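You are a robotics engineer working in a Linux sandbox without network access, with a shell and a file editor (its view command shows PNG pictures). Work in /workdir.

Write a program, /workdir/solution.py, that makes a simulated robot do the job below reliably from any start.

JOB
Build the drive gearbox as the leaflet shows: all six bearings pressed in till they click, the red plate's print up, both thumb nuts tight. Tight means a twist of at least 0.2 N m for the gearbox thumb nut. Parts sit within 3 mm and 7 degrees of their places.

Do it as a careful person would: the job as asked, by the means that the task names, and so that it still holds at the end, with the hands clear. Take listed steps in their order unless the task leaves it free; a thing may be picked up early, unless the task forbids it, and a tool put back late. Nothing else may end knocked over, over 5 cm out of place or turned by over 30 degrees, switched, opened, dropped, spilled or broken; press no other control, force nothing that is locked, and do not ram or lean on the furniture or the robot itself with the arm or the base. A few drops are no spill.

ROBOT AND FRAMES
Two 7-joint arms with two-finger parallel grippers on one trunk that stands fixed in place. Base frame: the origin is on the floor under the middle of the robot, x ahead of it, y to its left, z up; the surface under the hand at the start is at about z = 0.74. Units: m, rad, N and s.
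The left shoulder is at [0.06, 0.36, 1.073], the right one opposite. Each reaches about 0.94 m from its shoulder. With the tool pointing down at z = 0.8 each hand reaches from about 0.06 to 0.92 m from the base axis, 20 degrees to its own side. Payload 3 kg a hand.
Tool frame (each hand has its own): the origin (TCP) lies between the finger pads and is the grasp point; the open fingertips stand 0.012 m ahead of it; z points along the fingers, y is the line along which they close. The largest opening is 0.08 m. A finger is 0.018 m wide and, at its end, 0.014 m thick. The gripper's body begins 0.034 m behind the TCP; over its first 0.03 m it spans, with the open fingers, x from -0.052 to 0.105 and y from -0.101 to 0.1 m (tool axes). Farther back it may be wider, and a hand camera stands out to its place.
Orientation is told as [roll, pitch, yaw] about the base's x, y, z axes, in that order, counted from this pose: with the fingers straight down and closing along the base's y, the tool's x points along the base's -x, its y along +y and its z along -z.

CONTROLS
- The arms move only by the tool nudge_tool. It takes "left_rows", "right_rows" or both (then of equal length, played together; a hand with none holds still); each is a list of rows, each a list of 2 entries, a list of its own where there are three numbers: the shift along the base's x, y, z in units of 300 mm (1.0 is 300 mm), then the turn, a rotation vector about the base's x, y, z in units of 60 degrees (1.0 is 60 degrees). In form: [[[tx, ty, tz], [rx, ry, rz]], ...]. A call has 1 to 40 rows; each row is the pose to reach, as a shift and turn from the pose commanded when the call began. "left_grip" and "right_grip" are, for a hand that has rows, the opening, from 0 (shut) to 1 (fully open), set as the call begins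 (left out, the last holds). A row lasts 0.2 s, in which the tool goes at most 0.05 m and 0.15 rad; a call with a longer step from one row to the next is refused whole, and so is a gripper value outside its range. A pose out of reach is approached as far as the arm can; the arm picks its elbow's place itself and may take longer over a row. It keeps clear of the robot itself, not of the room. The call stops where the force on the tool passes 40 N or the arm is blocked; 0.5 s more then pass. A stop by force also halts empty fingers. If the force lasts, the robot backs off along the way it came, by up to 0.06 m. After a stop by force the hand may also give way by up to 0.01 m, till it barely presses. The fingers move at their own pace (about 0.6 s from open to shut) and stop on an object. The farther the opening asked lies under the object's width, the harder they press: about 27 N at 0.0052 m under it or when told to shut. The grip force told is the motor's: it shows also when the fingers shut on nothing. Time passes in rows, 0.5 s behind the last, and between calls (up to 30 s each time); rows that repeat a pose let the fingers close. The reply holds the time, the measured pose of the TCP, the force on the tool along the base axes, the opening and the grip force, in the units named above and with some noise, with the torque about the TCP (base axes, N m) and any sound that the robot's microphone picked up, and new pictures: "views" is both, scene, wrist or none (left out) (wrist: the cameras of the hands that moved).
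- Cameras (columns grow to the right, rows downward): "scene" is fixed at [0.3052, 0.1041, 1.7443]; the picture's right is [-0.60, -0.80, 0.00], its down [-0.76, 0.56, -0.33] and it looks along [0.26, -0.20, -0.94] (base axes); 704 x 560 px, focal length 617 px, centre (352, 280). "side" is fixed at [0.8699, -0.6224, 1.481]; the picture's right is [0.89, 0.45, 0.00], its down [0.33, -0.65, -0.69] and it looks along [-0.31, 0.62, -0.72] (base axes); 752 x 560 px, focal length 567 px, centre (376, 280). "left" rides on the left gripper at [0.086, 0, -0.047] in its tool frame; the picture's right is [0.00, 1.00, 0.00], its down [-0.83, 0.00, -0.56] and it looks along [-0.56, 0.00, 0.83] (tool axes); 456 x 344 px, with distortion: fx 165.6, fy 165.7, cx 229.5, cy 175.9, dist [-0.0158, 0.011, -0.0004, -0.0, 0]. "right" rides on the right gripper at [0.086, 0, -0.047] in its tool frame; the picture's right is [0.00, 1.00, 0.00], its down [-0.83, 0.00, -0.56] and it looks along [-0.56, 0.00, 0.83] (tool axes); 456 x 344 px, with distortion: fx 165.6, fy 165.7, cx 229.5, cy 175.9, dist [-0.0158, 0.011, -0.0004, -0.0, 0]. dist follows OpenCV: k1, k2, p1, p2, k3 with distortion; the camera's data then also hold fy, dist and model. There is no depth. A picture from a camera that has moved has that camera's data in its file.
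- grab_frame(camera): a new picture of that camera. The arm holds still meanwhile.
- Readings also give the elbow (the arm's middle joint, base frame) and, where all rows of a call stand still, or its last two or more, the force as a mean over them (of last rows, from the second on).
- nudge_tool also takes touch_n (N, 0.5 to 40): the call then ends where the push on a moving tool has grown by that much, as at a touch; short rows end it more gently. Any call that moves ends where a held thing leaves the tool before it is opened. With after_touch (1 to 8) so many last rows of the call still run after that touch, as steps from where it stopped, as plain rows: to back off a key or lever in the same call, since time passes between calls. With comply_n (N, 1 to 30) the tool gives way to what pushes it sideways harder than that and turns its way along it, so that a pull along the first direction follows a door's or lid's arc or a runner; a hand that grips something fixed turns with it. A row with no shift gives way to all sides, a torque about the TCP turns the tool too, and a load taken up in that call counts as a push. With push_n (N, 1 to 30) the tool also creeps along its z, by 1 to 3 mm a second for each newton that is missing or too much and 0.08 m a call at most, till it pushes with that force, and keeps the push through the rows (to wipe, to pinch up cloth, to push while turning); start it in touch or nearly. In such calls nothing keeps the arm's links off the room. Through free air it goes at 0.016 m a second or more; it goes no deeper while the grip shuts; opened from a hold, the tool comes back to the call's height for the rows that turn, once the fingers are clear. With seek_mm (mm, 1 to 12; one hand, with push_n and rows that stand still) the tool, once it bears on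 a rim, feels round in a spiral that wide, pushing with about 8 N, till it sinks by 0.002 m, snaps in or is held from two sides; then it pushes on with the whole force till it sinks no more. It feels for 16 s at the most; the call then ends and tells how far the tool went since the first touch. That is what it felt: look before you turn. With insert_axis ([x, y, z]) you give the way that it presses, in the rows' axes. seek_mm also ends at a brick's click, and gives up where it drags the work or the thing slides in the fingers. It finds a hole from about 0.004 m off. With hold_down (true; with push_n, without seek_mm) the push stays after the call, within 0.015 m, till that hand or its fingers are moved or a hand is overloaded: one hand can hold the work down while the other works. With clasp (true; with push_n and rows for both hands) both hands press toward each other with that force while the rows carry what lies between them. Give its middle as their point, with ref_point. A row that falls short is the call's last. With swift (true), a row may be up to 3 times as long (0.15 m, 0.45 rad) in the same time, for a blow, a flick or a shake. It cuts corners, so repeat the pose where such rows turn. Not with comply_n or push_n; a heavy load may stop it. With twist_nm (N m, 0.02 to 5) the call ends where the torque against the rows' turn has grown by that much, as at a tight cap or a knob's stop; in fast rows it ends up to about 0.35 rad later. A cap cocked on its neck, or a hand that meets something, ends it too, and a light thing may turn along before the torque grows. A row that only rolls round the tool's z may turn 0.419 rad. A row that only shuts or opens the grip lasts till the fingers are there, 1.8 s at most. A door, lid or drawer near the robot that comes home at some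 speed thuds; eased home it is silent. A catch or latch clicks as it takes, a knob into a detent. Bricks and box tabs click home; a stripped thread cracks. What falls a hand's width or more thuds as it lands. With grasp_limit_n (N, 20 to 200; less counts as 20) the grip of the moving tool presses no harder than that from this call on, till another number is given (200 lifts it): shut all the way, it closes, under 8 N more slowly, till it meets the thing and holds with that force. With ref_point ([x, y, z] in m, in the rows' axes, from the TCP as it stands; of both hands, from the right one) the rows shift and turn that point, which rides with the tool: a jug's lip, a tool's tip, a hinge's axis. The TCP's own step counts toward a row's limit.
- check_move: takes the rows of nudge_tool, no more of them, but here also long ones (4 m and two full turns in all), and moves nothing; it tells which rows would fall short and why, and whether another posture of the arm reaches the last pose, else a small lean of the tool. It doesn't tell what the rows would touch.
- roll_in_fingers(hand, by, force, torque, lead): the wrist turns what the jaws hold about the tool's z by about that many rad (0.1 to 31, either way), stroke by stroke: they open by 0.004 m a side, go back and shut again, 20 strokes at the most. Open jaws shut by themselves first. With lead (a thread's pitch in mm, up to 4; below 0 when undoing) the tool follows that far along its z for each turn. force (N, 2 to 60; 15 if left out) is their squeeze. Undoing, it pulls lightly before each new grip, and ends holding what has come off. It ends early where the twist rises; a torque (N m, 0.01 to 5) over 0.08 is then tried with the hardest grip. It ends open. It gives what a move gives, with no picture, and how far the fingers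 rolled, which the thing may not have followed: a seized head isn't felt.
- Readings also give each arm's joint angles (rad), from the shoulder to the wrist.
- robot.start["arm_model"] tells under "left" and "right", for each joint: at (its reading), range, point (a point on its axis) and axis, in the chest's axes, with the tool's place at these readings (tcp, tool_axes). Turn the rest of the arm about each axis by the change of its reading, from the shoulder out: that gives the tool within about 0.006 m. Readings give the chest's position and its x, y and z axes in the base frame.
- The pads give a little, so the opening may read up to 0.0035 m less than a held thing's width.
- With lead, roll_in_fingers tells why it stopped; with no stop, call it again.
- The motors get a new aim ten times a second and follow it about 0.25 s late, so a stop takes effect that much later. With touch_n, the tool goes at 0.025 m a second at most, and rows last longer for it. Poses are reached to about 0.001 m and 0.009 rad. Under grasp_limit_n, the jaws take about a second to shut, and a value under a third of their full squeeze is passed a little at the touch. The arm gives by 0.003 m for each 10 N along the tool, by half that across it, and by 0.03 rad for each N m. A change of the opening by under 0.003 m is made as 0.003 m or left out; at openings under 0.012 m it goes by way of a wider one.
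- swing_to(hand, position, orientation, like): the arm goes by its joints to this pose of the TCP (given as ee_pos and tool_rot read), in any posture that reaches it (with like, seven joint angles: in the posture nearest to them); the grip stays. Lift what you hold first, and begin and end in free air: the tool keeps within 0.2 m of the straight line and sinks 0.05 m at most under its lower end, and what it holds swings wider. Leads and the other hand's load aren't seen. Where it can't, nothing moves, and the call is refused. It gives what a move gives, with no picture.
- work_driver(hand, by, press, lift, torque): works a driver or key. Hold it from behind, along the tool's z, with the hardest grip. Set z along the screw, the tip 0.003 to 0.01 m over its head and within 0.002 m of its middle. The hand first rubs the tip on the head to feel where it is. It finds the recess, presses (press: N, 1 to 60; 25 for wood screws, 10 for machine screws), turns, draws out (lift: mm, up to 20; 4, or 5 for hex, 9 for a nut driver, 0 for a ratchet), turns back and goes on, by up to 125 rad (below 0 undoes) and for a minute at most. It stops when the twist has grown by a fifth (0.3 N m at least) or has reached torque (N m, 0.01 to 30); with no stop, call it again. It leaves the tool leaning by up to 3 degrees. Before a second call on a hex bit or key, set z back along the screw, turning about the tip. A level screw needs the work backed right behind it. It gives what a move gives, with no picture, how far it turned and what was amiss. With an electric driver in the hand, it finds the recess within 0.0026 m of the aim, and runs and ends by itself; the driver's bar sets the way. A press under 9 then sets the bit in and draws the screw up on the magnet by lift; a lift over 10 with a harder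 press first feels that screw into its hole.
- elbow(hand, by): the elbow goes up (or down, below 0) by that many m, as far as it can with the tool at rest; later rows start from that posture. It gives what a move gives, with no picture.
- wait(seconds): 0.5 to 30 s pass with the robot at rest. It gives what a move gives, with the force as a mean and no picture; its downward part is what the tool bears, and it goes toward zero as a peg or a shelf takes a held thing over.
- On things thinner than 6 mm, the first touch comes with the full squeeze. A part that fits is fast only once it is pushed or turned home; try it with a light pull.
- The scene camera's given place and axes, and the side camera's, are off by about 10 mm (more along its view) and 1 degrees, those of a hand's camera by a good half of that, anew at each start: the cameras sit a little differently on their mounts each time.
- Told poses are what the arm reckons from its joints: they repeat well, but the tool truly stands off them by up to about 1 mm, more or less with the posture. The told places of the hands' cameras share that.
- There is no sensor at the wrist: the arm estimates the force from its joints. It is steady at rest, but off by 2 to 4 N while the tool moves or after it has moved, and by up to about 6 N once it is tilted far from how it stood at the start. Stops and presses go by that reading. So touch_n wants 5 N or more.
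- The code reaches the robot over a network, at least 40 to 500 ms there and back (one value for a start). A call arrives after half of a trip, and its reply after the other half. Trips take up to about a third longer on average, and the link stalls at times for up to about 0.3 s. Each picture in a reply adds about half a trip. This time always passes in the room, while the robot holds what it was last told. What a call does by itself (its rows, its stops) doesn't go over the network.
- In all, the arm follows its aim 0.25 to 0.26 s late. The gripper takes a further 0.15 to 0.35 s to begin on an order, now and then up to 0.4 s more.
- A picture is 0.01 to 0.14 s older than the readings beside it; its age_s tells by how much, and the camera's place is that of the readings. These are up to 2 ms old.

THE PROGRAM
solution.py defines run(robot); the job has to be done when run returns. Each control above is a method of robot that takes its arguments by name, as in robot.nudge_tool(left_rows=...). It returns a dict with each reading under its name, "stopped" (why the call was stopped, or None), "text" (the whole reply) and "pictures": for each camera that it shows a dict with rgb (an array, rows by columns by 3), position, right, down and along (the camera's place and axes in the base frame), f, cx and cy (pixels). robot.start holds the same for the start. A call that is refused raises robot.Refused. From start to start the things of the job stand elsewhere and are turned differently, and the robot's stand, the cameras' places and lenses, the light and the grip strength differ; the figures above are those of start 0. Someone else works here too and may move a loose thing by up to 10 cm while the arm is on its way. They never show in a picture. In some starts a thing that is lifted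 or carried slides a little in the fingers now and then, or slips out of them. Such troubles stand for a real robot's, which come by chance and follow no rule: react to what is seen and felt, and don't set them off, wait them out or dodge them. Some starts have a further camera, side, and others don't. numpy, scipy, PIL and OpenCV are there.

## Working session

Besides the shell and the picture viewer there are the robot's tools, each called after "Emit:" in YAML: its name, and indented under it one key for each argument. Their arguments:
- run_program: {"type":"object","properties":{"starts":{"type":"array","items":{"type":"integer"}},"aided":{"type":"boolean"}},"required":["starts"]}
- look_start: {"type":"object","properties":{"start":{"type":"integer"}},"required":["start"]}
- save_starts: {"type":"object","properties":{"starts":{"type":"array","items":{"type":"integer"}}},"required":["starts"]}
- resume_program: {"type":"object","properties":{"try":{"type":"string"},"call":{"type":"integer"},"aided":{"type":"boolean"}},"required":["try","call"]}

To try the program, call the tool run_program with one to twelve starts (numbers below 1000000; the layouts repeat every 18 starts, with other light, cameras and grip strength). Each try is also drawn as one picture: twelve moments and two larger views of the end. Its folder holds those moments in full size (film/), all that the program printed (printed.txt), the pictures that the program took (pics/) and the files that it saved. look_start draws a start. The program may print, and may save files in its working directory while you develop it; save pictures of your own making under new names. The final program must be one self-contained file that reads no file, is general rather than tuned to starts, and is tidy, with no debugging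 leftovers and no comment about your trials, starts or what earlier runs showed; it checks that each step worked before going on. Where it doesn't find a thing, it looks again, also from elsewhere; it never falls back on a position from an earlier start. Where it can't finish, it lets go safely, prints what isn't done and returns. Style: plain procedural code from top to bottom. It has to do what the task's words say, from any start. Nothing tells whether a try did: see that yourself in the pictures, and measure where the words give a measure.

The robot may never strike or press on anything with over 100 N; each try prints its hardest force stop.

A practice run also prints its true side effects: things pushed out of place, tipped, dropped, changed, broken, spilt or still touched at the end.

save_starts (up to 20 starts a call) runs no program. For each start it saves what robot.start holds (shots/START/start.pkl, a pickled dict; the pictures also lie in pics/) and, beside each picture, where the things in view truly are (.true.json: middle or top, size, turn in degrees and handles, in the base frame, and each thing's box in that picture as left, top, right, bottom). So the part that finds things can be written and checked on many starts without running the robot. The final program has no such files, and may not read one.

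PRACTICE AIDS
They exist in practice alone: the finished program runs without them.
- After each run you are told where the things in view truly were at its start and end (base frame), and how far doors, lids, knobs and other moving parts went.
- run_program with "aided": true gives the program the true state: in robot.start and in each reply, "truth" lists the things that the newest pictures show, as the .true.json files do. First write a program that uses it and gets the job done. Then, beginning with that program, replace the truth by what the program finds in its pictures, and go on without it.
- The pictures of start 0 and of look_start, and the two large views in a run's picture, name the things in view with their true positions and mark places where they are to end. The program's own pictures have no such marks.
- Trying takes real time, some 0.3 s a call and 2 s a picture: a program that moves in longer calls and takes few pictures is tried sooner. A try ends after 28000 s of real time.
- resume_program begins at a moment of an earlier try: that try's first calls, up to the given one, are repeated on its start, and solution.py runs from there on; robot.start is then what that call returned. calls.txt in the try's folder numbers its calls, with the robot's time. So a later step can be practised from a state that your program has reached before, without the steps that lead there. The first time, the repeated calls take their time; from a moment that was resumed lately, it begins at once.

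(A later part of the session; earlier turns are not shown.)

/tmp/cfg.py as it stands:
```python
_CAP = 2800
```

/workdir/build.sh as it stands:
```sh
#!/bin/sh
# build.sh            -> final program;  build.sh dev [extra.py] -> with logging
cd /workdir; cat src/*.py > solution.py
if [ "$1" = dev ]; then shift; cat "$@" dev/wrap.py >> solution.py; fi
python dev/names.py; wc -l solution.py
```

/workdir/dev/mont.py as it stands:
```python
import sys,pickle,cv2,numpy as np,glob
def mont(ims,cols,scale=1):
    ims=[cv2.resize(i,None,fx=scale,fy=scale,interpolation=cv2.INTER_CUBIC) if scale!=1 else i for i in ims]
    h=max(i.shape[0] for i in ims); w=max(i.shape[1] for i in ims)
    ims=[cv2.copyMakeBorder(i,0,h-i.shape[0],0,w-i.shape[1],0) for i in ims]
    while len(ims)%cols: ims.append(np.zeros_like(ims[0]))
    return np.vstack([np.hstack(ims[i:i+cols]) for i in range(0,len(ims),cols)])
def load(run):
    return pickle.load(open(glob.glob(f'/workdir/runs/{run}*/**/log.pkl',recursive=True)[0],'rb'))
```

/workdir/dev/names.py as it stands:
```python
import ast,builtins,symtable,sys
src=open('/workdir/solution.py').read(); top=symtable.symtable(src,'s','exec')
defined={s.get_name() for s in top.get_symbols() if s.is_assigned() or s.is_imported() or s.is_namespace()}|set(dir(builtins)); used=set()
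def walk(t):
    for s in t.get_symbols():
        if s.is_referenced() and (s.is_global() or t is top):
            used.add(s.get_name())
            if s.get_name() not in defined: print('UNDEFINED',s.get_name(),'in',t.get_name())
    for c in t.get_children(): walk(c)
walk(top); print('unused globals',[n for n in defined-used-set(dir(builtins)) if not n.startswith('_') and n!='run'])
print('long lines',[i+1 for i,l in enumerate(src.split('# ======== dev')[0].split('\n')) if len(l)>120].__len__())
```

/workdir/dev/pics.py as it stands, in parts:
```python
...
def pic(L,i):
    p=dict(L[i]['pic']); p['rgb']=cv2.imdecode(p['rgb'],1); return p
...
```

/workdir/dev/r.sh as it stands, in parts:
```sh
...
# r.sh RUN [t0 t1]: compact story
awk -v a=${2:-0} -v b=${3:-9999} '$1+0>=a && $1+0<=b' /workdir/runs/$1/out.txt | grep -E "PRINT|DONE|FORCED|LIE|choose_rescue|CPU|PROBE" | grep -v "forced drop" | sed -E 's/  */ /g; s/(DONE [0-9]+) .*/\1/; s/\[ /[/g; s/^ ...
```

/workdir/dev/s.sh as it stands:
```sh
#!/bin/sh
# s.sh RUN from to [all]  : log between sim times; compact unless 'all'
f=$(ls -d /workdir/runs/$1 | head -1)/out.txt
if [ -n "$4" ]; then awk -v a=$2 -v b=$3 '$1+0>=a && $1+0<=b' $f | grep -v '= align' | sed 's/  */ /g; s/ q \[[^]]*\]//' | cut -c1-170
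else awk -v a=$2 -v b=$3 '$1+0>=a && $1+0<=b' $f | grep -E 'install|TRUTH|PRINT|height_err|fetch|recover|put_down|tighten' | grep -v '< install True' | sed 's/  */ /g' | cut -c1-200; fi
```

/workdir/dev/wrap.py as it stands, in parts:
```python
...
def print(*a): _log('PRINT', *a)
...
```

Emit:
run_program:
  starts: [235,253,271,233]

```text
start 235: the program ran to its end; ended at 274 s after 136 calls; force stops 0; side effects: none; picture: runs/031_start235/film.png
truly, at the start (base frame, m): gearbox base middle [0.69, 0.115, 0.771], turned -90.0 degrees; front plate middle [0.862, 0.115, 0.757], turned -92.0 degrees; short gear shaft middle [0.779, 0.282, 0.764], turned -165.0 degrees; short gear shaft middle [0.766, 0.11, 0.764], turned -155.0 degrees; long gear shaft middle [0.779, 0.346, 0.78], turned -92.0 degrees; small black gear middle [0.534, 0.107, 0.746], turned 75.0 degrees; large black gear middle [0.537, -0.142, 0.746], turned -151.0 degrees; small bronze gear middle [0.6, 0.087, 0.746], turned 24.0 degrees; large bronze gear middle [0.785, -0.155, 0.746], turned 83.0 degrees; white spacer middle [0.903, -0.136, 0.747], turned -130.0 degrees; white spacer middle [0.879, -0.071, 0.747], turned -50.0 degrees; blue standoff middle [0.846, 0.254, 0.755], turned 103.0 degrees; blue standoff middle [0.782, 0.41, 0.755], turned -152.0 degrees; gearbox bearing middle [0.512, 0.252, 0.745], turned 22.0 degrees; gearbox bearing middle [0.847, 0.383, 0.745], turned -69.0 degrees; gearbox bearing middle [0.671, 0.275, 0.745], turned -14.0 degrees
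truly, at the end (base frame, m): gearbox base middle [0.69, 0.115, 0.771], turned -90.0 degrees; front plate middle [0.862, 0.115, 0.757], turned -92.0 degrees; short gear shaft middle [0.779, 0.282, 0.764], turned -165.0 degrees; short gear shaft middle [0.766, 0.11, 0.764], turned -155.0 degrees; long gear shaft middle [0.779, 0.346, 0.78], turned -92.0 degrees; small black gear middle [0.534, 0.107, 0.746], turned 75.0 degrees; large black gear middle [0.537, -0.142, 0.746], turned -151.0 degrees; small bronze gear middle [0.6, 0.087, 0.746], turned 24.0 degrees; large bronze gear middle [0.785, -0.155, 0.746], turned 83.0 degrees; white spacer middle [0.639, -0.126, 0.747], turned 131.0 degrees; white spacer middle [0.744, -0.079, 0.747], turned -31.0 degrees; blue standoff middle [0.601, 0.24, 0.755], turned 98.0 degrees; blue standoff middle [0.782, 0.41, 0.755], turned -152.0 degrees; gearbox bearing middle [0.512, 0.252, 0.745], turned 22.0 degrees; gearbox bearing middle [0.847, 0.383, 0.745], turned -69.0 degrees; gearbox bearing middle [0.671, 0.275, 0.745], turned -14.0 degrees
^^^^^^^^^^^^^^^^^^^^^^^^^^^^^
RuntimeError: experiment over

start 253: the program ran to its end; ended at 422 s after 254 calls; force stops 0; side effects: none; picture: runs/031_start253/film.png
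truly, at the start (base frame, m): gearbox base middle [0.69, 0.115, 0.771], turned -90.0 degrees; front plate middle [0.862, 0.115, 0.757], turned -92.0 degrees; short gear shaft middle [0.779, 0.283, 0.764], turned -165.0 degrees; short gear shaft middle [0.766, 0.111, 0.764], turned -155.0 degrees; long gear shaft middle [0.779, 0.346, 0.78], turned -92.0 degrees; small black gear middle [0.534, 0.107, 0.746], turned 75.0 degrees; large black gear middle [0.537, -0.142, 0.746], turned -151.0 degrees; small bronze gear middle [0.6, 0.087, 0.746], turned 24.0 degrees; large bronze gear middle [0.785, -0.155, 0.746], turned 83.0 degrees; white spacer middle [0.903, -0.136, 0.747], turned -130.0 degrees; white spacer middle [0.879, -0.07, 0.747], turned -50.0 degrees; blue standoff middle [0.846, 0.254, 0.755], turned 103.0 degrees; blue standoff middle [0.782, 0.41, 0.755], turned -152.0 degrees; gearbox bearing middle [0.512, 0.252, 0.745], turned 22.0 degrees; gearbox bearing middle [0.847, 0.384, 0.745], turned -69.0 degrees; gearbox bearing middle [0.671, 0.275, 0.745], turned -14.0 degrees
truly, at the end (base frame, m): gearbox base middle [0.69, 0.115, 0.771], turned -90.0 degrees; front plate middle [0.862, 0.115, 0.757], turned -92.0 degrees; short gear shaft middle [0.779, 0.283, 0.764], turned -165.0 degrees; short gear shaft middle [0.766, 0.111, 0.764], turned -155.0 degrees; long gear shaft middle [0.779, 0.346, 0.78], turned -92.0 degrees; small black gear middle [0.534, 0.107, 0.746], turned 75.0 degrees; large black gear middle [0.537, -0.142, 0.746], turned -151.0 degrees; small bronze gear middle [0.6, 0.087, 0.746], turned 24.0 degrees; large bronze gear middle [0.785, -0.155, 0.746], turned 83.0 degrees; white spacer middle [0.638, -0.127, 0.747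], turned 130.0 degrees; white spacer middle [0.89, -0.007, 0.747], turned -46.0 degrees; blue standoff middle [0.679, 0.44, 0.755], turned 125.0 degrees; blue standoff middle [0.492, 0.443, 0.755], turned -105.0 degrees; gearbox bearing middle [0.512, 0.252, 0.745], turned 22.0 degrees; gearbox bearing middle [0.847, 0.384, 0.745], turned -69.0 degrees; gearbox bearing middle [0.671, 0.275, 0.745], turned -14.0 degrees
      ^^^^^^^^^^^^^^^^^^^^^^^^^^^^^^
RuntimeError: time cap

start 271: the program ran to its end; ended at 245 s after 116 calls; force stops 0; side effects: none; picture: runs/031_start271/film.png
truly, at the start (base frame, m): gearbox base middle [0.69, 0.115, 0.771], turned -90.0 degrees; front plate middle [0.862, 0.115, 0.757], turned -92.0 degrees; short gear shaft middle [0.779, 0.282, 0.764], turned -165.0 degrees; short gear shaft middle [0.766, 0.11, 0.764], turned -155.0 degrees; long gear shaft middle [0.779, 0.346, 0.78], turned -92.0 degrees; small black gear middle [0.534, 0.107, 0.746], turned 75.0 degrees; large black gear middle [0.537, -0.142, 0.746], turned -151.0 degrees; small bronze gear middle [0.6, 0.087, 0.746], turned 24.0 degrees; large bronze gear middle [0.785, -0.155, 0.746], turned 83.0 degrees; white spacer middle [0.903, -0.136, 0.747], turned -130.0 degrees; white spacer middle [0.879, -0.071, 0.747], turned -50.0 degrees; blue standoff middle [0.846, 0.254, 0.755], turned 103.0 degrees; blue standoff middle [0.782, 0.41, 0.755], turned -152.0 degrees; gearbox bearing middle [0.512, 0.252, 0.745], turned 22.0 degrees; gearbox bearing middle [0.847, 0.383, 0.745], turned -69.0 degrees; gearbox bearing middle [0.671, 0.275, 0.745], turned -14.0 degrees
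truly, at the end (base frame, m): gearbox base middle [0.69, 0.115, 0.771], turned -90.0 degrees; front plate middle [0.862, 0.115, 0.757], turned -92.0 degrees; short gear shaft middle [0.779, 0.282, 0.764], turned -165.0 degrees; short gear shaft middle [0.766, 0.11, 0.764], turned -155.0 degrees; long gear shaft middle [0.779, 0.346, 0.78], turned -92.0 degrees; small black gear middle [0.534, 0.107, 0.746], turned 75.0 degrees; large black gear middle [0.537, -0.142, 0.746], turned -151.0 degrees; small bronze gear middle [0.6, 0.087, 0.746], turned 24.0 degrees; large bronze gear middle [0.785, -0.155, 0.746], turned 83.0 degrees; white spacer middle [0.639, -0.124, 0.747], turned 131.0 degrees; white spacer middle [0.744, -0.079, 0.747], turned -31.0 degrees; blue standoff middle [0.846, 0.254, 0.755], turned 103.0 degrees; blue standoff middle [0.782, 0.41, 0.755], turned -152.0 degrees; gearbox bearing middle [0.512, 0.252, 0.745], turned 22.0 degrees; gearbox bearing middle [0.847, 0.383, 0.745], turned -69.0 degrees; gearbox bearing middle [0.671, 0.275, 0.745], turned -14.0 degrees
^^^^^^^^^^^^^^^^^^^^^^^^^^^^^
RuntimeError: experiment over

start 233: the program ran to its end; ended at 146 s after 85 calls; force stops 0; side effects: none; picture: runs/031_start233/film.png
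truly, at the start (base frame, m): gearbox base middle [0.57, 0.089, 0.771], turned -91.0 degrees; front plate middle [0.76, 0.114, 0.757], turned -90.0 degrees; short gear shaft middle [0.638, 0.152, 0.764], turned 94.0 degrees; short gear shaft middle [0.66, 0.231, 0.764], turned -34.0 degrees; long gear shaft middle [0.689, 0.341, 0.78], turned -103.0 degrees; small black gear middle [0.465, 0.081, 0.746], turned -55.0 degrees; large black gear middle [0.427, -0.088, 0.746], turned 102.0 degrees; small bronze gear middle [0.525, -0.126, 0.746], turned -107.0 degrees; large bronze gear middle [0.807, -0.165, 0.746], turned 73.0 degrees; white spacer middle [0.435, 0.153, 0.747], turned 129.0 degrees; white spacer middle [0.771, -0.084, 0.747], turned -144.0 degrees; blue standoff middle [0.69, 0.068, 0.755], turned -72.0 degrees; blue standoff middle [0.523, 0.404, 0.755], turned -39.0 degrees; gearbox bearing middle [0.617, -0.072, 0.745], turned -109.0 degrees; gearbox bearing middle [0.361, 0.121, 0.745], turned 7.0 degrees; gearbox bearing middle [0.562, 0.232, 0.745], turned -165.0 degrees
truly, at the end (base frame, m): gearbox base middle [0.57, 0.089, 0.771], turned -91.0 degrees; front plate middle [0.76, 0.114, 0.757], turned -90.0 degrees; short gear shaft middle [0.638, 0.152, 0.764], turned 94.0 degrees; short gear shaft middle [0.66, 0.231, 0.764], turned -34.0 degrees; long gear shaft middle [0.689, 0.341, 0.78], turned -103.0 degrees; small black gear middle [0.465, 0.081, 0.746], turned -55.0 degrees; large black gear middle [0.427, -0.088, 0.746], turned 102.0 degrees; small bronze gear middle [0.525, -0.126, 0.746], turned -107.0 degrees; large bronze gear middle [0.807, -0.165, 0.746], turned 73.0 degrees; white spacer middle [0.435, 0.153, 0.747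], turned 129.0 degrees; white spacer middle [0.771, -0.084, 0.747], turned -144.0 degrees; blue standoff middle [0.69, 0.068, 0.755], turned -72.0 degrees; blue standoff middle [0.523, 0.404, 0.755], turned -39.0 degrees; gearbox bearing middle [0.617, -0.072, 0.745], turned -109.0 degrees; gearbox bearing middle [0.571, 0.132, 0.752], turned -44.0 degrees; gearbox bearing middle [0.562, 0.232, 0.745], turned -165.0 degrees
^^^^^^^^^^^^^^^^^^^^^^^^^^^^^
RuntimeError: experiment over
```

```bash
cd /workdir; for s in 235 253 271 233; do echo "== $s"; grep -E "PRINT|FAR|choose_fetch|DONE|LIE|free_place|errors" runs/031_start$s/out.txt | sed 's/  */ /g' | cut -c1-200; done
```

```text
== 235
 56.7 errors {'scene': array([ 6.5, 7.6, -4.3, -8. , 9. , 1.2]), 'left': array([ 4.6, 1.7, 2.7, -3.6, 5.5, 3.7]), 'right': array([0., 0., 0., 0., 0., 0.])}
 91.1 errors {'scene': array([ 6.5, 7.6, -4.3, -8. , 9. , 1.2]), 'left': array([ 4.6, 1.7, 2.7, -3.6, 5.5, 3.7]), 'right': array([ -5.6, -4.8, -11.9, -4.7, -7. , 4.2])}
 103.4 errors {'scene': array([ 4.8, 8.4, 3.3, -6.7, 4.6, 7.8]), 'left': array([ 4.6, 1.7, 2.7, -3.6, 5.5, 3.7]), 'right': array([ -5.6, -4.8, -11.9, -4.7, -7. , 4.2])}
 124.4 FAR spacer [878. -71.1 740. 0. ]
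 124.4 = choose_fetch spacer@OUT -> spacer/right[ 874.2 -71.4 756.7 72.9 -523.6 0. ] c4.1
 145.1 = free_place -0.5236 -> [ 740. -80. 756.7 390.6 -523.6 0. ]
 156.6 FAR standoff [845.5 253.3 740. 0. ]
 156.6 = choose_fetch standoff@IN stud -> standoff/left[ 844.7 253.4 766.7 -135.1 -104.7 0. ] c1.8
 176.6 = free_place -0.1047 -> [ 600. 240. 766.2 -218.7 -104.7 0. ]
 190.3 FAR spacer [ 902. -136.1 740. 0. ]
 190.3 = choose_fetch spacer@OUT -> spacer/right[ 896.6 -134.9 756.5 2926.6 837.8 0. ] c14.0
 210.7 = free_place 0.8378 -> [ 640. -120. 756.5 1192.3 837.8 0. ]
 273.7 DONE 1 bearing@IN []
== 253
 50.4 errors {'scene': array([-2.8, -2.3, 0.7, 2.6, -2.9, 1.7]), 'left': array([-1.4, 1.5, -1.8, 6. , 2.6, 6.3]), 'right': array([0., 0., 0., 0., 0., 0.])}
 78.7 errors {'scene': array([-2.8, -2.3, 0.7, 2.6, -2.9, 1.7]), 'left': array([-1.4, 1.5, -1.8, 6. , 2.6, 6.3]), 'right': array([ -4.6, -0.5, -15.4, 3.5, -8. , 1.8])}
 89.5 errors {'scene': array([-4.1, -2.7, -8.4, 2.1, -3.2, 9.3]), 'left': array([-1.4, 1.5, -1.8, 6. , 2.6, 6.3]), 'right': array([ -4.6, -0.5, -15.4, 3.5, -8. , 1.8])}
 101.8 FAR spacer [877.3 -70.8 740. 0. ]
 101.8 = choose_fetch spacer@OUT -> spacer/right[ 873.6 -71.1 756.7 73.4 -523.6 0. ] c4.0
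 119.6 PRINT Step 1: the spacer is not between the fingers.
 142.4 LIE spacer [890.4 -7.7 746.8] tilt 1 head 122 score 1.22 []
 142.4 FAR standoff [844.8 253. 740. 0. ]
 142.4 = choose_fetch standoff@IN stud -> standoff/left[ 844.8 253. 768. -3068.9 0. 0. ] c1.2
 156.0 = free_place 0 -> [ 680. 440. 767.6 -2671.7 0. 0. ]
 168.5 FAR spacer [ 901.1 -134.6 740. 0. ]
 168.5 = choose_fetch spacer@OUT -> spacer/right[ 895.6 -133.4 756.5 2928.5 837.8 0. ] c13.1
 187.7 = free_place 0.8378 -> [ 640. -120. 757.1 1192.3 837.8 0. ]
 200.4 FAR spacer [890.4 -7.7 740. -0. ]
 200.4 = choose_fetch spacer@OUT -> None
 200.4 PRINT Step 1: no hand can take the spacer.
 222.5 LIE spacer [888.9 -6.5 747.1] tilt 2 head -120 score 1.26 []
 245.8 LIE standoff [774.5 430.1 747.9] tilt 91 head 113 score 1.17 []
 262.0 = free_place 1.057 -> [ 500. 440. 766.2 -220.1 1057.4 0. ]
 297.4 LIE standoff [492.1 442.8 754.4] tilt 180 head -78 score 1.24 []
 297.4 FAR spacer [888.9 -6.5 740. -0. ]
 297.4 = choose_fetch spacer@OUT -> None
 297.4 PRINT Step 1: no hand can take the spacer.
 323.3 LIE spacer [888.8 -6.5 747. ] tilt 2 head -125 score 1.26 []
 323.3 FAR spacer [888.8 -6.5 740. 0. ]
 323.3 = choose_fetch spacer@OUT -> None
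 323.3 PRINT Step 1: no hand can take the spacer.
 347.7 LIE spacer [888.9 -6.4 746.9] tilt 2 head -96 score 1.26 []
 347.7 FAR spacer [888.9 -6.4 740. -0. ]
 347.7 = choose_fetch spacer@OUT -> None
 347.7 PRINT Step 1: no hand can take the spacer.
 372.4 LIE spacer [890.6 -7.8 746.8] tilt 2 head 133 score 1.23 []
 372.4 FAR spacer [890.6 -7.8 740. -0. ]
 372.4 = choose_fetch spacer@OUT -> None
 372.4 PRINT Step 1: no hand can take the spacer.
 397.5 LIE spacer [890.7 -7.5 746.8] tilt 1 head 144 score 1.21 []
 397.5 FAR spacer [890.7 -7.5 740. 0. ]
 397.5 = choose_fetch spacer@OUT -> None
 397.5 PRINT Step 1: no hand can take the spacer.
== 271
 60.7 errors {'scene': array([ 0.1, 3.8, -1.4, -3.7, 0.4, 2.2]), 'left': array([ 0.1, 3.1, 10.9, 3.8, -4.2, -0.7]), 'right': array([0., 0., 0., 0., 0., 0.])}
 99.3 errors {'scene': array([ 0.1, 3.8, -1.4, -3.7, 0.4, 2.2]), 'left': array([ 0.1, 3.1, 10.9, 3.8, -4.2, -0.7]), 'right': array([ 8. , 0.6, 1.3, -9.6, -8.1, -2.4])}
 112.0 errors {'scene': array([ 5.7, 2.3, -2.9, -3.7, 1.2, -7.3]), 'left': array([ 0.1, 3.1, 10.9, 3.8, -4.2, -0.7]), 'right': array([ 8. , 0.6, 1.3, -9.6, -8.1, -2.4])}
 127.6 FAR spacer [ 904.5 -135.4 740. 0. ]
 127.6 = choose_fetch spacer@OUT -> spacer/right[ 899.1 -134.2 756.5 2926.7 837.8 0. ] c13.4
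 150.9 = free_place 0.8378 -> [ 640. -120. 756.5 1192.3 837.8 0. ]
 165.5 FAR spacer [879.5 -70.4 740. 0. ]
 165.5 = choose_fetch spacer@OUT -> spacer/right[ 875.8 -70.6 756.7 73.1 -523.6 0. ] c3.3
 180.2 = free_place -0.5236 -> [ 740. -80. 757.1 390.6 -523.6 0. ]
 244.9 DONE 1 bearing@IN []
== 233
 52.0 errors {'scene': array([ 2.7, 15. , -5.8, -20.7, 4.7, 12.8]), 'left': array([ 2.9, -0.2, -14.7, -1.3, 5.4, 3.2]), 'right': array([0., 0., 0., 0., 0., 0.])}
 81.0 errors {'scene': array([ 2.7, 15. , -5.8, -20.7, 4.7, 12.8]), 'left': array([ 2.9, -0.2, -14.7, -1.3, 5.4, 3.2]), 'right': array([ 2.3, 1. , -3.1, 3.5, -1.4, 4.2])}
 88.2 errors {'scene': array([ -0.4, 15.5, -3.3, -25.6, 7.8, 2.3]), 'left': array([ 2.9, -0.2, -14.7, -1.3, 5.4, 3.2]), 'right': array([ 2.3, 1. , -3.1, 3.5, -1.4, 4.2])}
 145.8 DONE 1 bearing@IN []
```

```bash
cd /workdir; dev/s.sh 031_start253 89 170 all; ls runs/031_start253/film
```

```text
 89.5 # picture 16 left call 55
 89.5 = find_slab base (0.6912 0.1171 0.74) 0.03 () -> ([ 690.2 117.7 740. -1572.3] 0.9397)
 89.5 > read_scene
 89.5 = find_slab plate (0.62 -0.04 0.754) 0.3 -> ([ 860.3 118.2 754. -1611. ] 0.9272)
 89.5 base [ 690.5 117.8 738.8 -1572.3] | plate 860 118 0.93; spacer 877 -71 1.00; spacer 901 -135 1.00; bearing 513 252 1.00; bearing 763 51 1.00; nut 760 461 1.00; bear
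 89.5 errors {'scene': array([-4.1, -2.7, -8.4, 2.1, -3.2, 9.3]), 'left': array([-1.4, 1.5, -1.8, 6. , 2.6, 6.3]), 'right': array([ -4.6, -0.5, -15.4, 3.5, -8. , 1.8])}
 89.5 > look_at short shaft/left[ 779.8 281.7 777. -908.3 0. 0. ] c0.1
 89.5 . l 7 [779.8 282.5 834.7] [ 3. -2. -908.] F [-0.2 0.2 -1.2] T0.04 w23.0 g0 
 98.7 . l 1 [779.9 282. 834.9] [ 3. -2. -906.] F [-0.2 0.1 -1.2] T0.04 w23.0 g0 
 99.5 # picture 17 left call 58
 99.5 = find_part short shaft [779.8 281.7 740. 0. ] 0.012 -> ([779.7 282.3 740. 0. ] 1.119)
 99.5 = find_part long shaft [779.8 281.7 747. 0. ] 0.012 -> ([776.5 286.2 747. 0. ] 0.3681)
 99.5 < look_at True
 99.5 > look_at long shaft/left[ 779.8 344.2 787. -821.9 0. 0. ] c0.0
 99.5 . l 3 [780. 345. 859.8] [ 0. 2. -820.] F [-0.2 -0.8 -0.5] T0.14 w23.0 g0 
 101.1 . l 1 [780.1 344.9 859.8] [ 0. 3. -820.] F [-0.2 -0.9 -0.6] T0.14 w23.0 g0 
 101.8 # picture 18 left call 61
 101.8 = find_part short shaft [779.8 344.2 740. 0. ] 0.012 -> ([776.5 350. 740. 0. ] 0.4805)
 101.8 = find_part long shaft [779.8 344.2 747. 0. ] 0.012 -> ([780. 345.8 747. 0. ] 1.086)
 101.8 < look_at True
 101.8 > install bearing@IN
 101.8 FAR spacer [877.3 -70.8 740. 0. ]
 101.8 > fetch spacer@OUT
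 101.8 = choose_fetch spacer@OUT -> spacer/right[ 873.6 -71.1 756.7 73.4 -523.6 0. ] c4.0
 101.8 > look_at spacer/right[ 873.6 -71.1 756.7 73.4 -523.6 0. ] c4.0
 101.8 . l 4 [779.9 345. 979.5] [ 0. 3. -820.] F [ 0.6 -0.4 -0.9] T0.18 w23.0 g0 
 103.7 > swing left [ 300. 530. 1000. 0. 0. 0.]
 103.7 . l 0 [300.2 530.1 999.7] [ 2. 0. -2.] F [0.7 0. 0.2] T0.15 w23.0 g0 
 107.1 . r 17 [873.2 -70.9 829.3] [ 0. -520. 73.] F [ 0.6 -1.6 -0.3] T0.23 w30.1 g0 
 111.7 . r 1 [873. -72.2 830. ] [ 2. -522. 73.] F [ 1. -1.3 -0.1] T0.19 w30.1 g0 
 112.5 # picture 19 right call 66
 112.5 = find_part spacer [877.3 -70.8 740. 0. ] 0.012 -> ([877.2 -69.4 740. 0. ] 1.529)
 112.5 < look_at True
 112.5 > take spacer/right[ 873.6 -71.1 756.7 73.4 -523.6 0. ] c4.0
 112.5 . r 5 [873.3 -70. 773.8] [ 2. -522. 73.] F [ 0.5 -0.1 0.8] T0.18 w30.1 g0 
 114.3 . r 5 [873.1 -70.4 759.4] [ 2. -522. 73.] F [-0.2 -0.3 1.1] T0.20 w30.1 g0 
 115.9 . r 2 [873.2 -70.3 757.1] [ 2. -522. 73.] F [-0.7 -0.9 0.4] T0.25 w30.1 g0 
 116.9 . r 2 [873.1 -70.3 757.1] [ 2. -522. 73.] F [-0.7 -0.9 0.4] T0.25 w0.0 g23 
 118.2 . r 2 [873.1 -70.3 757. ] [ 2. -522. 73.] F [-0.7 -0.9 0.4] T0.25 w29.1 g0 
 119.6 PRINT Step 1: the spacer is not between the fingers.
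 119.6 > recover
 119.6 . r 7 [873.4 -70.5 859.5] [ 0. -522. 73.] F [ 0. -0.6 0.3] T0.21 w29.1 g0 
 121.6 > search spacer
 121.6 . r 4 [819.1 -89.8 980. ] [ 2. -524. 72.] F [0.9 0.1 0.6] T0.14 w29.1 g0 
 123.1 > swing right [ 300. -530. 1000. 0. 0. 0.]
 123.1 . r 0 [ 300.3 -530.2 1000.5] [ 1. 0. -2.] F [ 0.2 -0.1 1.2] T0.03 w29.1 g0 
 126.5 # picture 20 scene call 75
 126.5 = new_places spacer -> ([887.4 -6.9 752. ])
 126.5 > look_for spacer [887.4 -6.9 752. ] 0.035
 126.5 . l 16 [782.8 72.2 830.2] [ 0. 0. 620.] F [ 0.5 -0.8 -0.6] T0.22 w0.0 g23 
 131.1 . l 1 [782.7 72.4 830. ] [ 0. 0. 620.] F [ 0.3 -0.6 -0.5] T0.24 w0.0 g23 
 131.9 # picture 21 left call 78
 131.9 . l 10 [782.1 72.7 830. ] [ 0. 0. -578.] F [-0.3 -1.1 -1.2] T0.29 w0.0 g23 
 134.7 . l 1 [782.1 72.6 830.1] [ 0. 0. -576.] F [-0.4 -0.9 -1.3] T0.32 w0.0 g23 
 135.4 # picture 22 left call 81
 135.4 . l 10 [782.3 72.8 830. ] [ 2. 0. -1777.] F [-0.4 -0.3 -1. ] T0.15 w0.0 g23 
 138.1 . l 1 [782.4 72.9 830.3] [ 2. 0. -1775.] F [-0.2 -0.7 -0.8] T0.11 w0.0 g24 
 138.9 # picture 23 left call 84
 138.9 . l 10 [782.6 72.8 830.8] [ -4. 4. -2977.] F [ 0.5 -0.8 -1.3] T0.12 w0.0 g23 
 141.6 . l 1 [782.4 72.7 830.5] [ -4. 4. -2976.] F [ 0.2 -0.7 -1.3] T0.12 w0.0 g24 
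 142.4 # picture 24 left call 87
 142.4 LIE spacer [890.4 -7.7 746.8] tilt 1 head 122 score 1.22 []
 142.4 < look_for (1.218 [890.4 -7.7 746.8] arr)
 142.4 > retrieve spacer [890.4 -7.7 746.8] arr
 142.4 > install bearing@IN
 142.4 FAR standoff [844.8 253. 740. 0. ]
 142.4 > fetch standoff@IN stud
 142.4 = choose_fetch standoff@IN stud -> standoff/left[ 844.8 253. 768. -3068.9 0. 0. ] c1.2
 142.4 > look_at standoff/left[ 844.8 253. 768. -3068.9 0. 0. ] c1.2
 142.4 . l 5 [844.4 253.4 830. ] [ 0. -3. -3063.] F [-0.1 -0.8 -0.1] T0.17 w25.0 g0 
 148.1 . l 1 [844.4 253.3 830. ] [ -2. -2. -3063.] F [ 0.3 -1.1 -0.3] T0.20 w25.0 g0 
 148.9 # picture 25 left call 90
 148.9 = find_part standoff [844.8 253. 740. 0. ] 0.012 -> ([846.6 254.8 740. 0. ] 1.605)
 148.9 < look_at True
 148.9 > take standoff/left[ 844.8 253. 768. -3068.9 0. 0. ] c1.2
 148.9 . l 4 [846.3 254.2 790.3] [ -2. -3. -3063.] F [ 0.7 -0.2 0.7] T0.30 w25.0 g0 
 150.5 . l 6 [846.1 254.3 771.5] [ -2. -2. -3063.] F [ 0. -0.6 0.1] T0.35 w25.0 g0 
 152.3 . l 3 [846.3 254.2 767.6] [ -2. -3. -3063.] F [ 0.2 -0.1 -0.3] T0.36 w25.0 g0 
 153.5 . l 2 [846.3 254.2 767.6] [ -2. -3. -3063.] F [ 0.1 -0.3 -0.5] T0.36 w15.4 g30 
 154.8 offset [ -0.3 0. -27.6 3063. ] 0.0154
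 154.8 > put_down 0
 154.8 . l 3 [846.7 254.8 785.7] [ -2. -3. -3063.] F [ 0.3 -0.2 -0.8] T0.14 w15.4 g30 
 156.0 = free_place 0 -> [ 680. 440. 767.6 -2671.7 0. 0. ]
 156.0 . l 17 [679.5 440. 789.7] [ -2. 0. -2670.] F [-0.2 0. -2.3] T0.25 w15.4 g30 
 160.5 . l 25 {'touch_n': 7} [679.3 439.9 769.9] [ -2. -1. -2672.] F [-1.2 0. 0.7] T0.35 w15.4 g30 ["stopped in row 15 (left hand): the force on the tool changed by as mu
 164.1 > let_go
 164.1 . l 4 [679.3 439.9 769.9] [ -2. -1. -2672.] F [-1. -0.2 0.9] T0.35 w24.3 g0 
 165.9 . l 3 [679.8 440.4 789.6] [ -2. 0. -2670.] F [-0.2 -1.5 -1.8] T0.15 w24.3 g0 
 167.1 < put_down [679.6 440.1 740. 391. ]
 167.1 . l 4 [679.8 440.3 840.1] [ -2. 0. -2670.] F [ 0.4 -0.1 -2.1] T0.03 w24.3 g0 
 168.5 > install bearing@IN
 168.5 FAR spacer [ 901.1 -134.6 740. 0. ]
 168.5 > fetch spacer@OUT
 168.5 = choose_fetch spacer@OUT -> spacer/right[ 895.6 -133.4 756.5 2928.5 837.8 0. ] c13.1
 168.5 > look_at spacer/right[ 895.6 -133.4 756.5 2928.5 837.8 0. ] c13.1
 168.5 . l 4 [679.1 440.5 979.4] [ -2. 0. -2670.] F [ 0.6 -0.6 -0.8] T0.10 w24.3 g0 
00_0s.png
01_32s.png
02_57s.png
03_81s.png
04_114s.png
05_142s.png
06_193s.png
07_231s.png
08_274s.png
09_323s.png
10_376s.png
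11_422s.png
```

```bash
cd /workdir; grep -E " base \[" runs/031_start253/out.txt | sed 's/  */ /g' | cut -c1-700; dev/s.sh 031_start253 222 246 all | grep -v '^ *[0-9.]* \. '; cat dev/pics.py; python dev/pics.py a 031_start253:0,20
```

```text
 5.6 base [ 688.2 109.9 740. -1562.9] | plate 857 111 0.93; spacer 876 -76 1.00; spacer 900 -141 1.00; bearing 761 44 1.00; bearing 668 264 1.00; nut 722 253 1.00; bearing 513 240 1.00; bearing 566 333 1.00; bearing 595 6 1.00; nut 754 450 1.00; large bronze gear 784 -159 0.99; bearing 841 371 0.99; small bronze gear 599 79 0.98; standoff 776 397 0.97; standoff 840 244 0.96; large black gear 539 -147 0.95; small black gear 534 97 0.88; short shaft 762 102 0.84; short shaft 776 272 0.66; long shaft 775 334 0.47
 21.5 base [ 691.2 117.1 740. -1565.1] | plate 861 118 0.93; spacer 879 -68 1.00; spacer 902 -133 1.00; bearing 763 51 1.00; nut 726 260 1.00; bearing 672 272 1.00; bearing 570 340 1.00; bearing 598 12 1.00; bearing 515 248 1.00; nut 758 457 0.99; large bronze gear 786 -152 0.99; bearing 845 378 0.99; small bronze gear 602 86 0.98; standoff 844 252 0.97; standoff 780 405 0.96; large black gear 541 -138 0.95; small black gear 538 105 0.89; short shaft 766 110 0.86; short shaft 779 279 0.68; long shaft 779 342 0.48
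 89.5 base [ 690.5 117.8 738.8 -1572.3] | plate 860 118 0.93; spacer 877 -71 1.00; spacer 901 -135 1.00; bearing 513 252 1.00; bearing 763 51 1.00; nut 760 461 1.00; bearing 670 274 1.00; bearing 568 344 1.00; bearing 846 381 1.00; bearing 595 14 1.00; nut 725 263 1.00; large bronze gear 784 -153 1.00; small bronze gear 600 87 0.98; standoff 845 253 0.98; standoff 782 407 0.97; large black gear 537 -138 0.95; small black gear 535 107 0.90; short shaft 764 110 0.85; short shaft 780 282 0.70; long shaft 780 344 0.49
 222.5 # picture 31 right call 131
 222.5 LIE spacer [888.9 -6.5 747.1] tilt 2 head -120 score 1.26 []
 222.5 < look_for (1.26 [888.9 -6.5 747.1] arr)
 222.5 > retrieve spacer [888.9 -6.5 747.1] arr
 222.5 > search standoff
 227.2 > swing right [ 300. -530. 1000. 0. 0. 0.]
 231.0 # picture 32 scene call 134
 231.0 = new_places standoff -> ([772.8 427.7 752. ])
 231.0 > look_for standoff [772.8 427.7 752. ] 0.035
 235.3 # picture 33 left call 137
 238.8 # picture 34 left call 140
 242.3 # picture 35 left call 143
 245.8 # picture 36 left call 146
 245.8 LIE standoff [774.5 430.1 747.9] tilt 91 head 113 score 1.17 []
 245.8 < look_for (1.171 [774.5 430.1 747.9] arr)
 245.8 > retrieve standoff [774.5 430.1 747.9] arr
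 245.8 > rescue standoff [774.5 430.1 747.9] arr
 245.8 = choose_rescue standoff [774.5 430.1 747.9] -> left[ 770.9 438.6 758.3 -1172.7 -523.6 0. ] final 1.06 c1.9
import sys; sys.path.insert(0,'/workdir/dev')
from mont import *
def pic(L,i):
    p=dict(L[i]['pic']); p['rgb']=cv2.imdecode(p['rgb'],1); return p
if __name__=='__main__':
    ims=[]; cols=3; scale=1
    for a in sys.argv[2:]:
        if a.startswith('c='): cols=int(a[2:]); continue
        if a.startswith('s='): scale=float(a[2:]); continue
        run,idx=a.split(':'); L=pickle.load(open(f'/workdir/runs/{run}/log.pkl','rb'))
        for i in idx.split(','):
            im=pic(L,int(i))['rgb'][:,:,::-1].copy(); cv2.putText(im,f'{run[4:]}:{i}',(3,12),0,0.4,(0,255,255),1); ims.append(im)
    cv2.imwrite('/workdir/v/'+sys.argv[1]+'.png',mont(ims,cols,scale))
```

```bash
cd /workdir; python - <<'EOF'
import sys; sys.path.insert(0,'dev')
from pics import *
L=pickle.load(open('runs/031_start253/log.pkl','rb'))
ims=[]
for i in (0,20,32):
    im=pic(L,i)['rgb'][:,:,::-1]; ims.append(cv2.resize(im[0:230,0:300],None,fx=2,fy=2,interpolation=cv2.INTER_CUBIC))
cv2.imwrite('v/a.png',np.hstack(ims))
print([ (i,l['cam'],round(l['t'])) for i,l in enumerate(L)][18:34])
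EOF
```

```text
[(18, 'left', 102), (19, 'right', 112), (20, 'scene', 126), (21, 'left', 132), (22, 'left', 135), (23, 'left', 139), (24, 'left', 142), (25, 'left', 149), (26, 'right', 180), (27, 'scene', 206), (28, 'right', 212), (29, 'right', 215), (30, 'right', 219), (31, 'right', 222), (32, 'scene', 231), (33, 'left', 235)]
```

View /workdir/v/a.png

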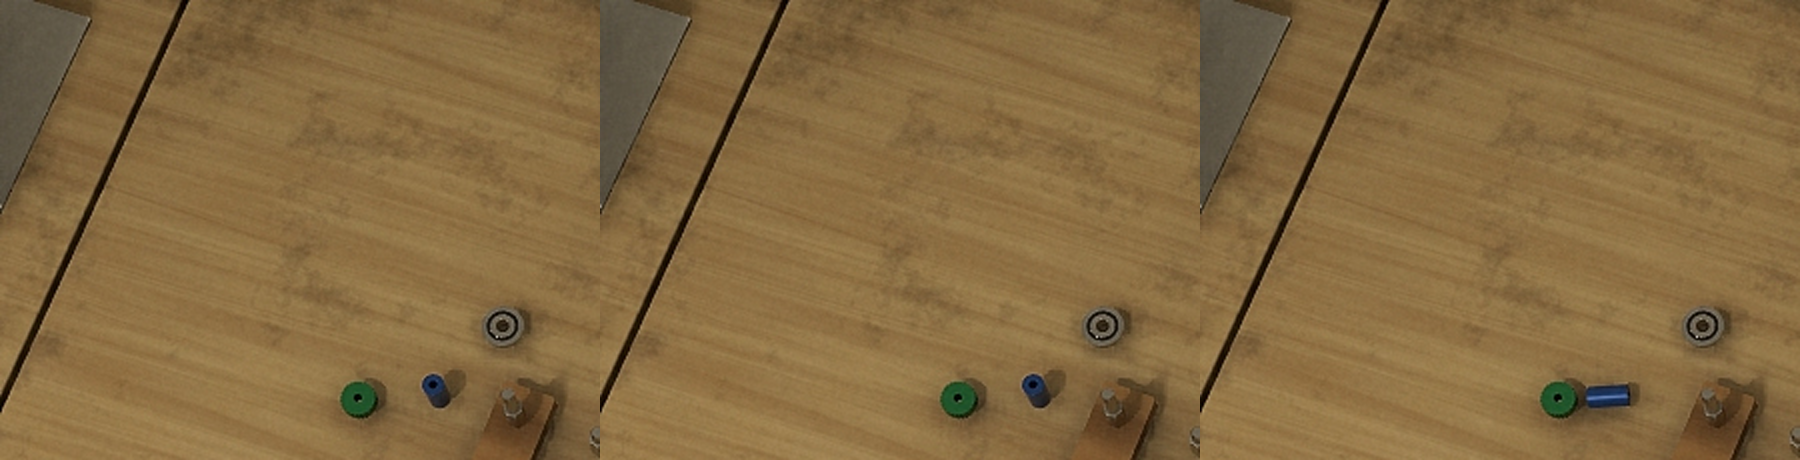

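```bash
cd /workdir; for d in runs/028_* runs/030_*; do echo "$(basename $d): $(grep PRINT $d/out.txt | sed -E 's/  */ /g; s/PRINT Step //; s/\(the readings.*//; s/stopped in row [0-9]* //' | cut -c1-60 | head -6 | tr '\n' '|')"; done
```

```text
028_start220: 
028_start221:  373.0 7: the small black gear is not between the fingers.|
028_start222: 
028_start223: 
028_start224: 
028_start225:  539.0 13: no standoff where it was seen.|
030_start226:  640.4 14: no standoff where it was seen.|
030_start227:  339.8 7: (right hand): the held thing left the tool; the co|
030_start228:  364.9 7: the small black gear is not between the fingers.|
030_start229:  302.8 5: no hand can take the short shaft.| 304.4 5: no hand can take the short shaft.| 305.8 5: no hand can take the short shaft.| 307.2 5: no hand can take the short shaft.| 308.7 5: no hand can take the short shaft.| 310.0 5: no hand can take the short shaft.|
030_start230:  628.5 16: (right hand): the held thing left the tool; the c|
030_start231:  311.6 7: (right hand): the held thing left the tool; the co|
030_start232:  691.2 13: (right hand): the held thing left the tool; the c|
030_start233:  18.6 1: no bearing where the scene camera saw one.| 37.2 1: no bearing where the scene camera saw one.| 53.9 1: no bearing where the scene camera saw one.| 74.6 1: no bearing where the scene camera saw one.| 93.7 1: no bearing where the scene camera saw one.| 111.4 1: no bearing where the scene camera saw one.|
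030_start234: 
030_start235:  466.4 9: the arm fell short.| 565.2 10: the arm fell short.| 570.5 10: the arm fell short.| 575.9 10: the arm fell short.| 581.2 10: the arm fell short.| 586.6 10: the arm fell short.|
030_start236:  546.4 12: the large bronze gear is not between the fingers.|
030_start237:  113.3 1: (right hand): the held thing left the tool; the co| 297.8 3: the bearing does not slide home at OUT.| 463.8 6: (left hand): the held thing left the tool; the com|
```

```bash
cd /workdir; ./build.sh; awk 'length>120{print FILENAME": "FNR": "length}' src/*.py
```

```text
unused globals []
long lines 0
1942 solution.py
```

```bash
cd /workdir; ./build.sh dev /tmp/cfg.py
```

```text
unused globals []
long lines 0
2020 solution.py
```

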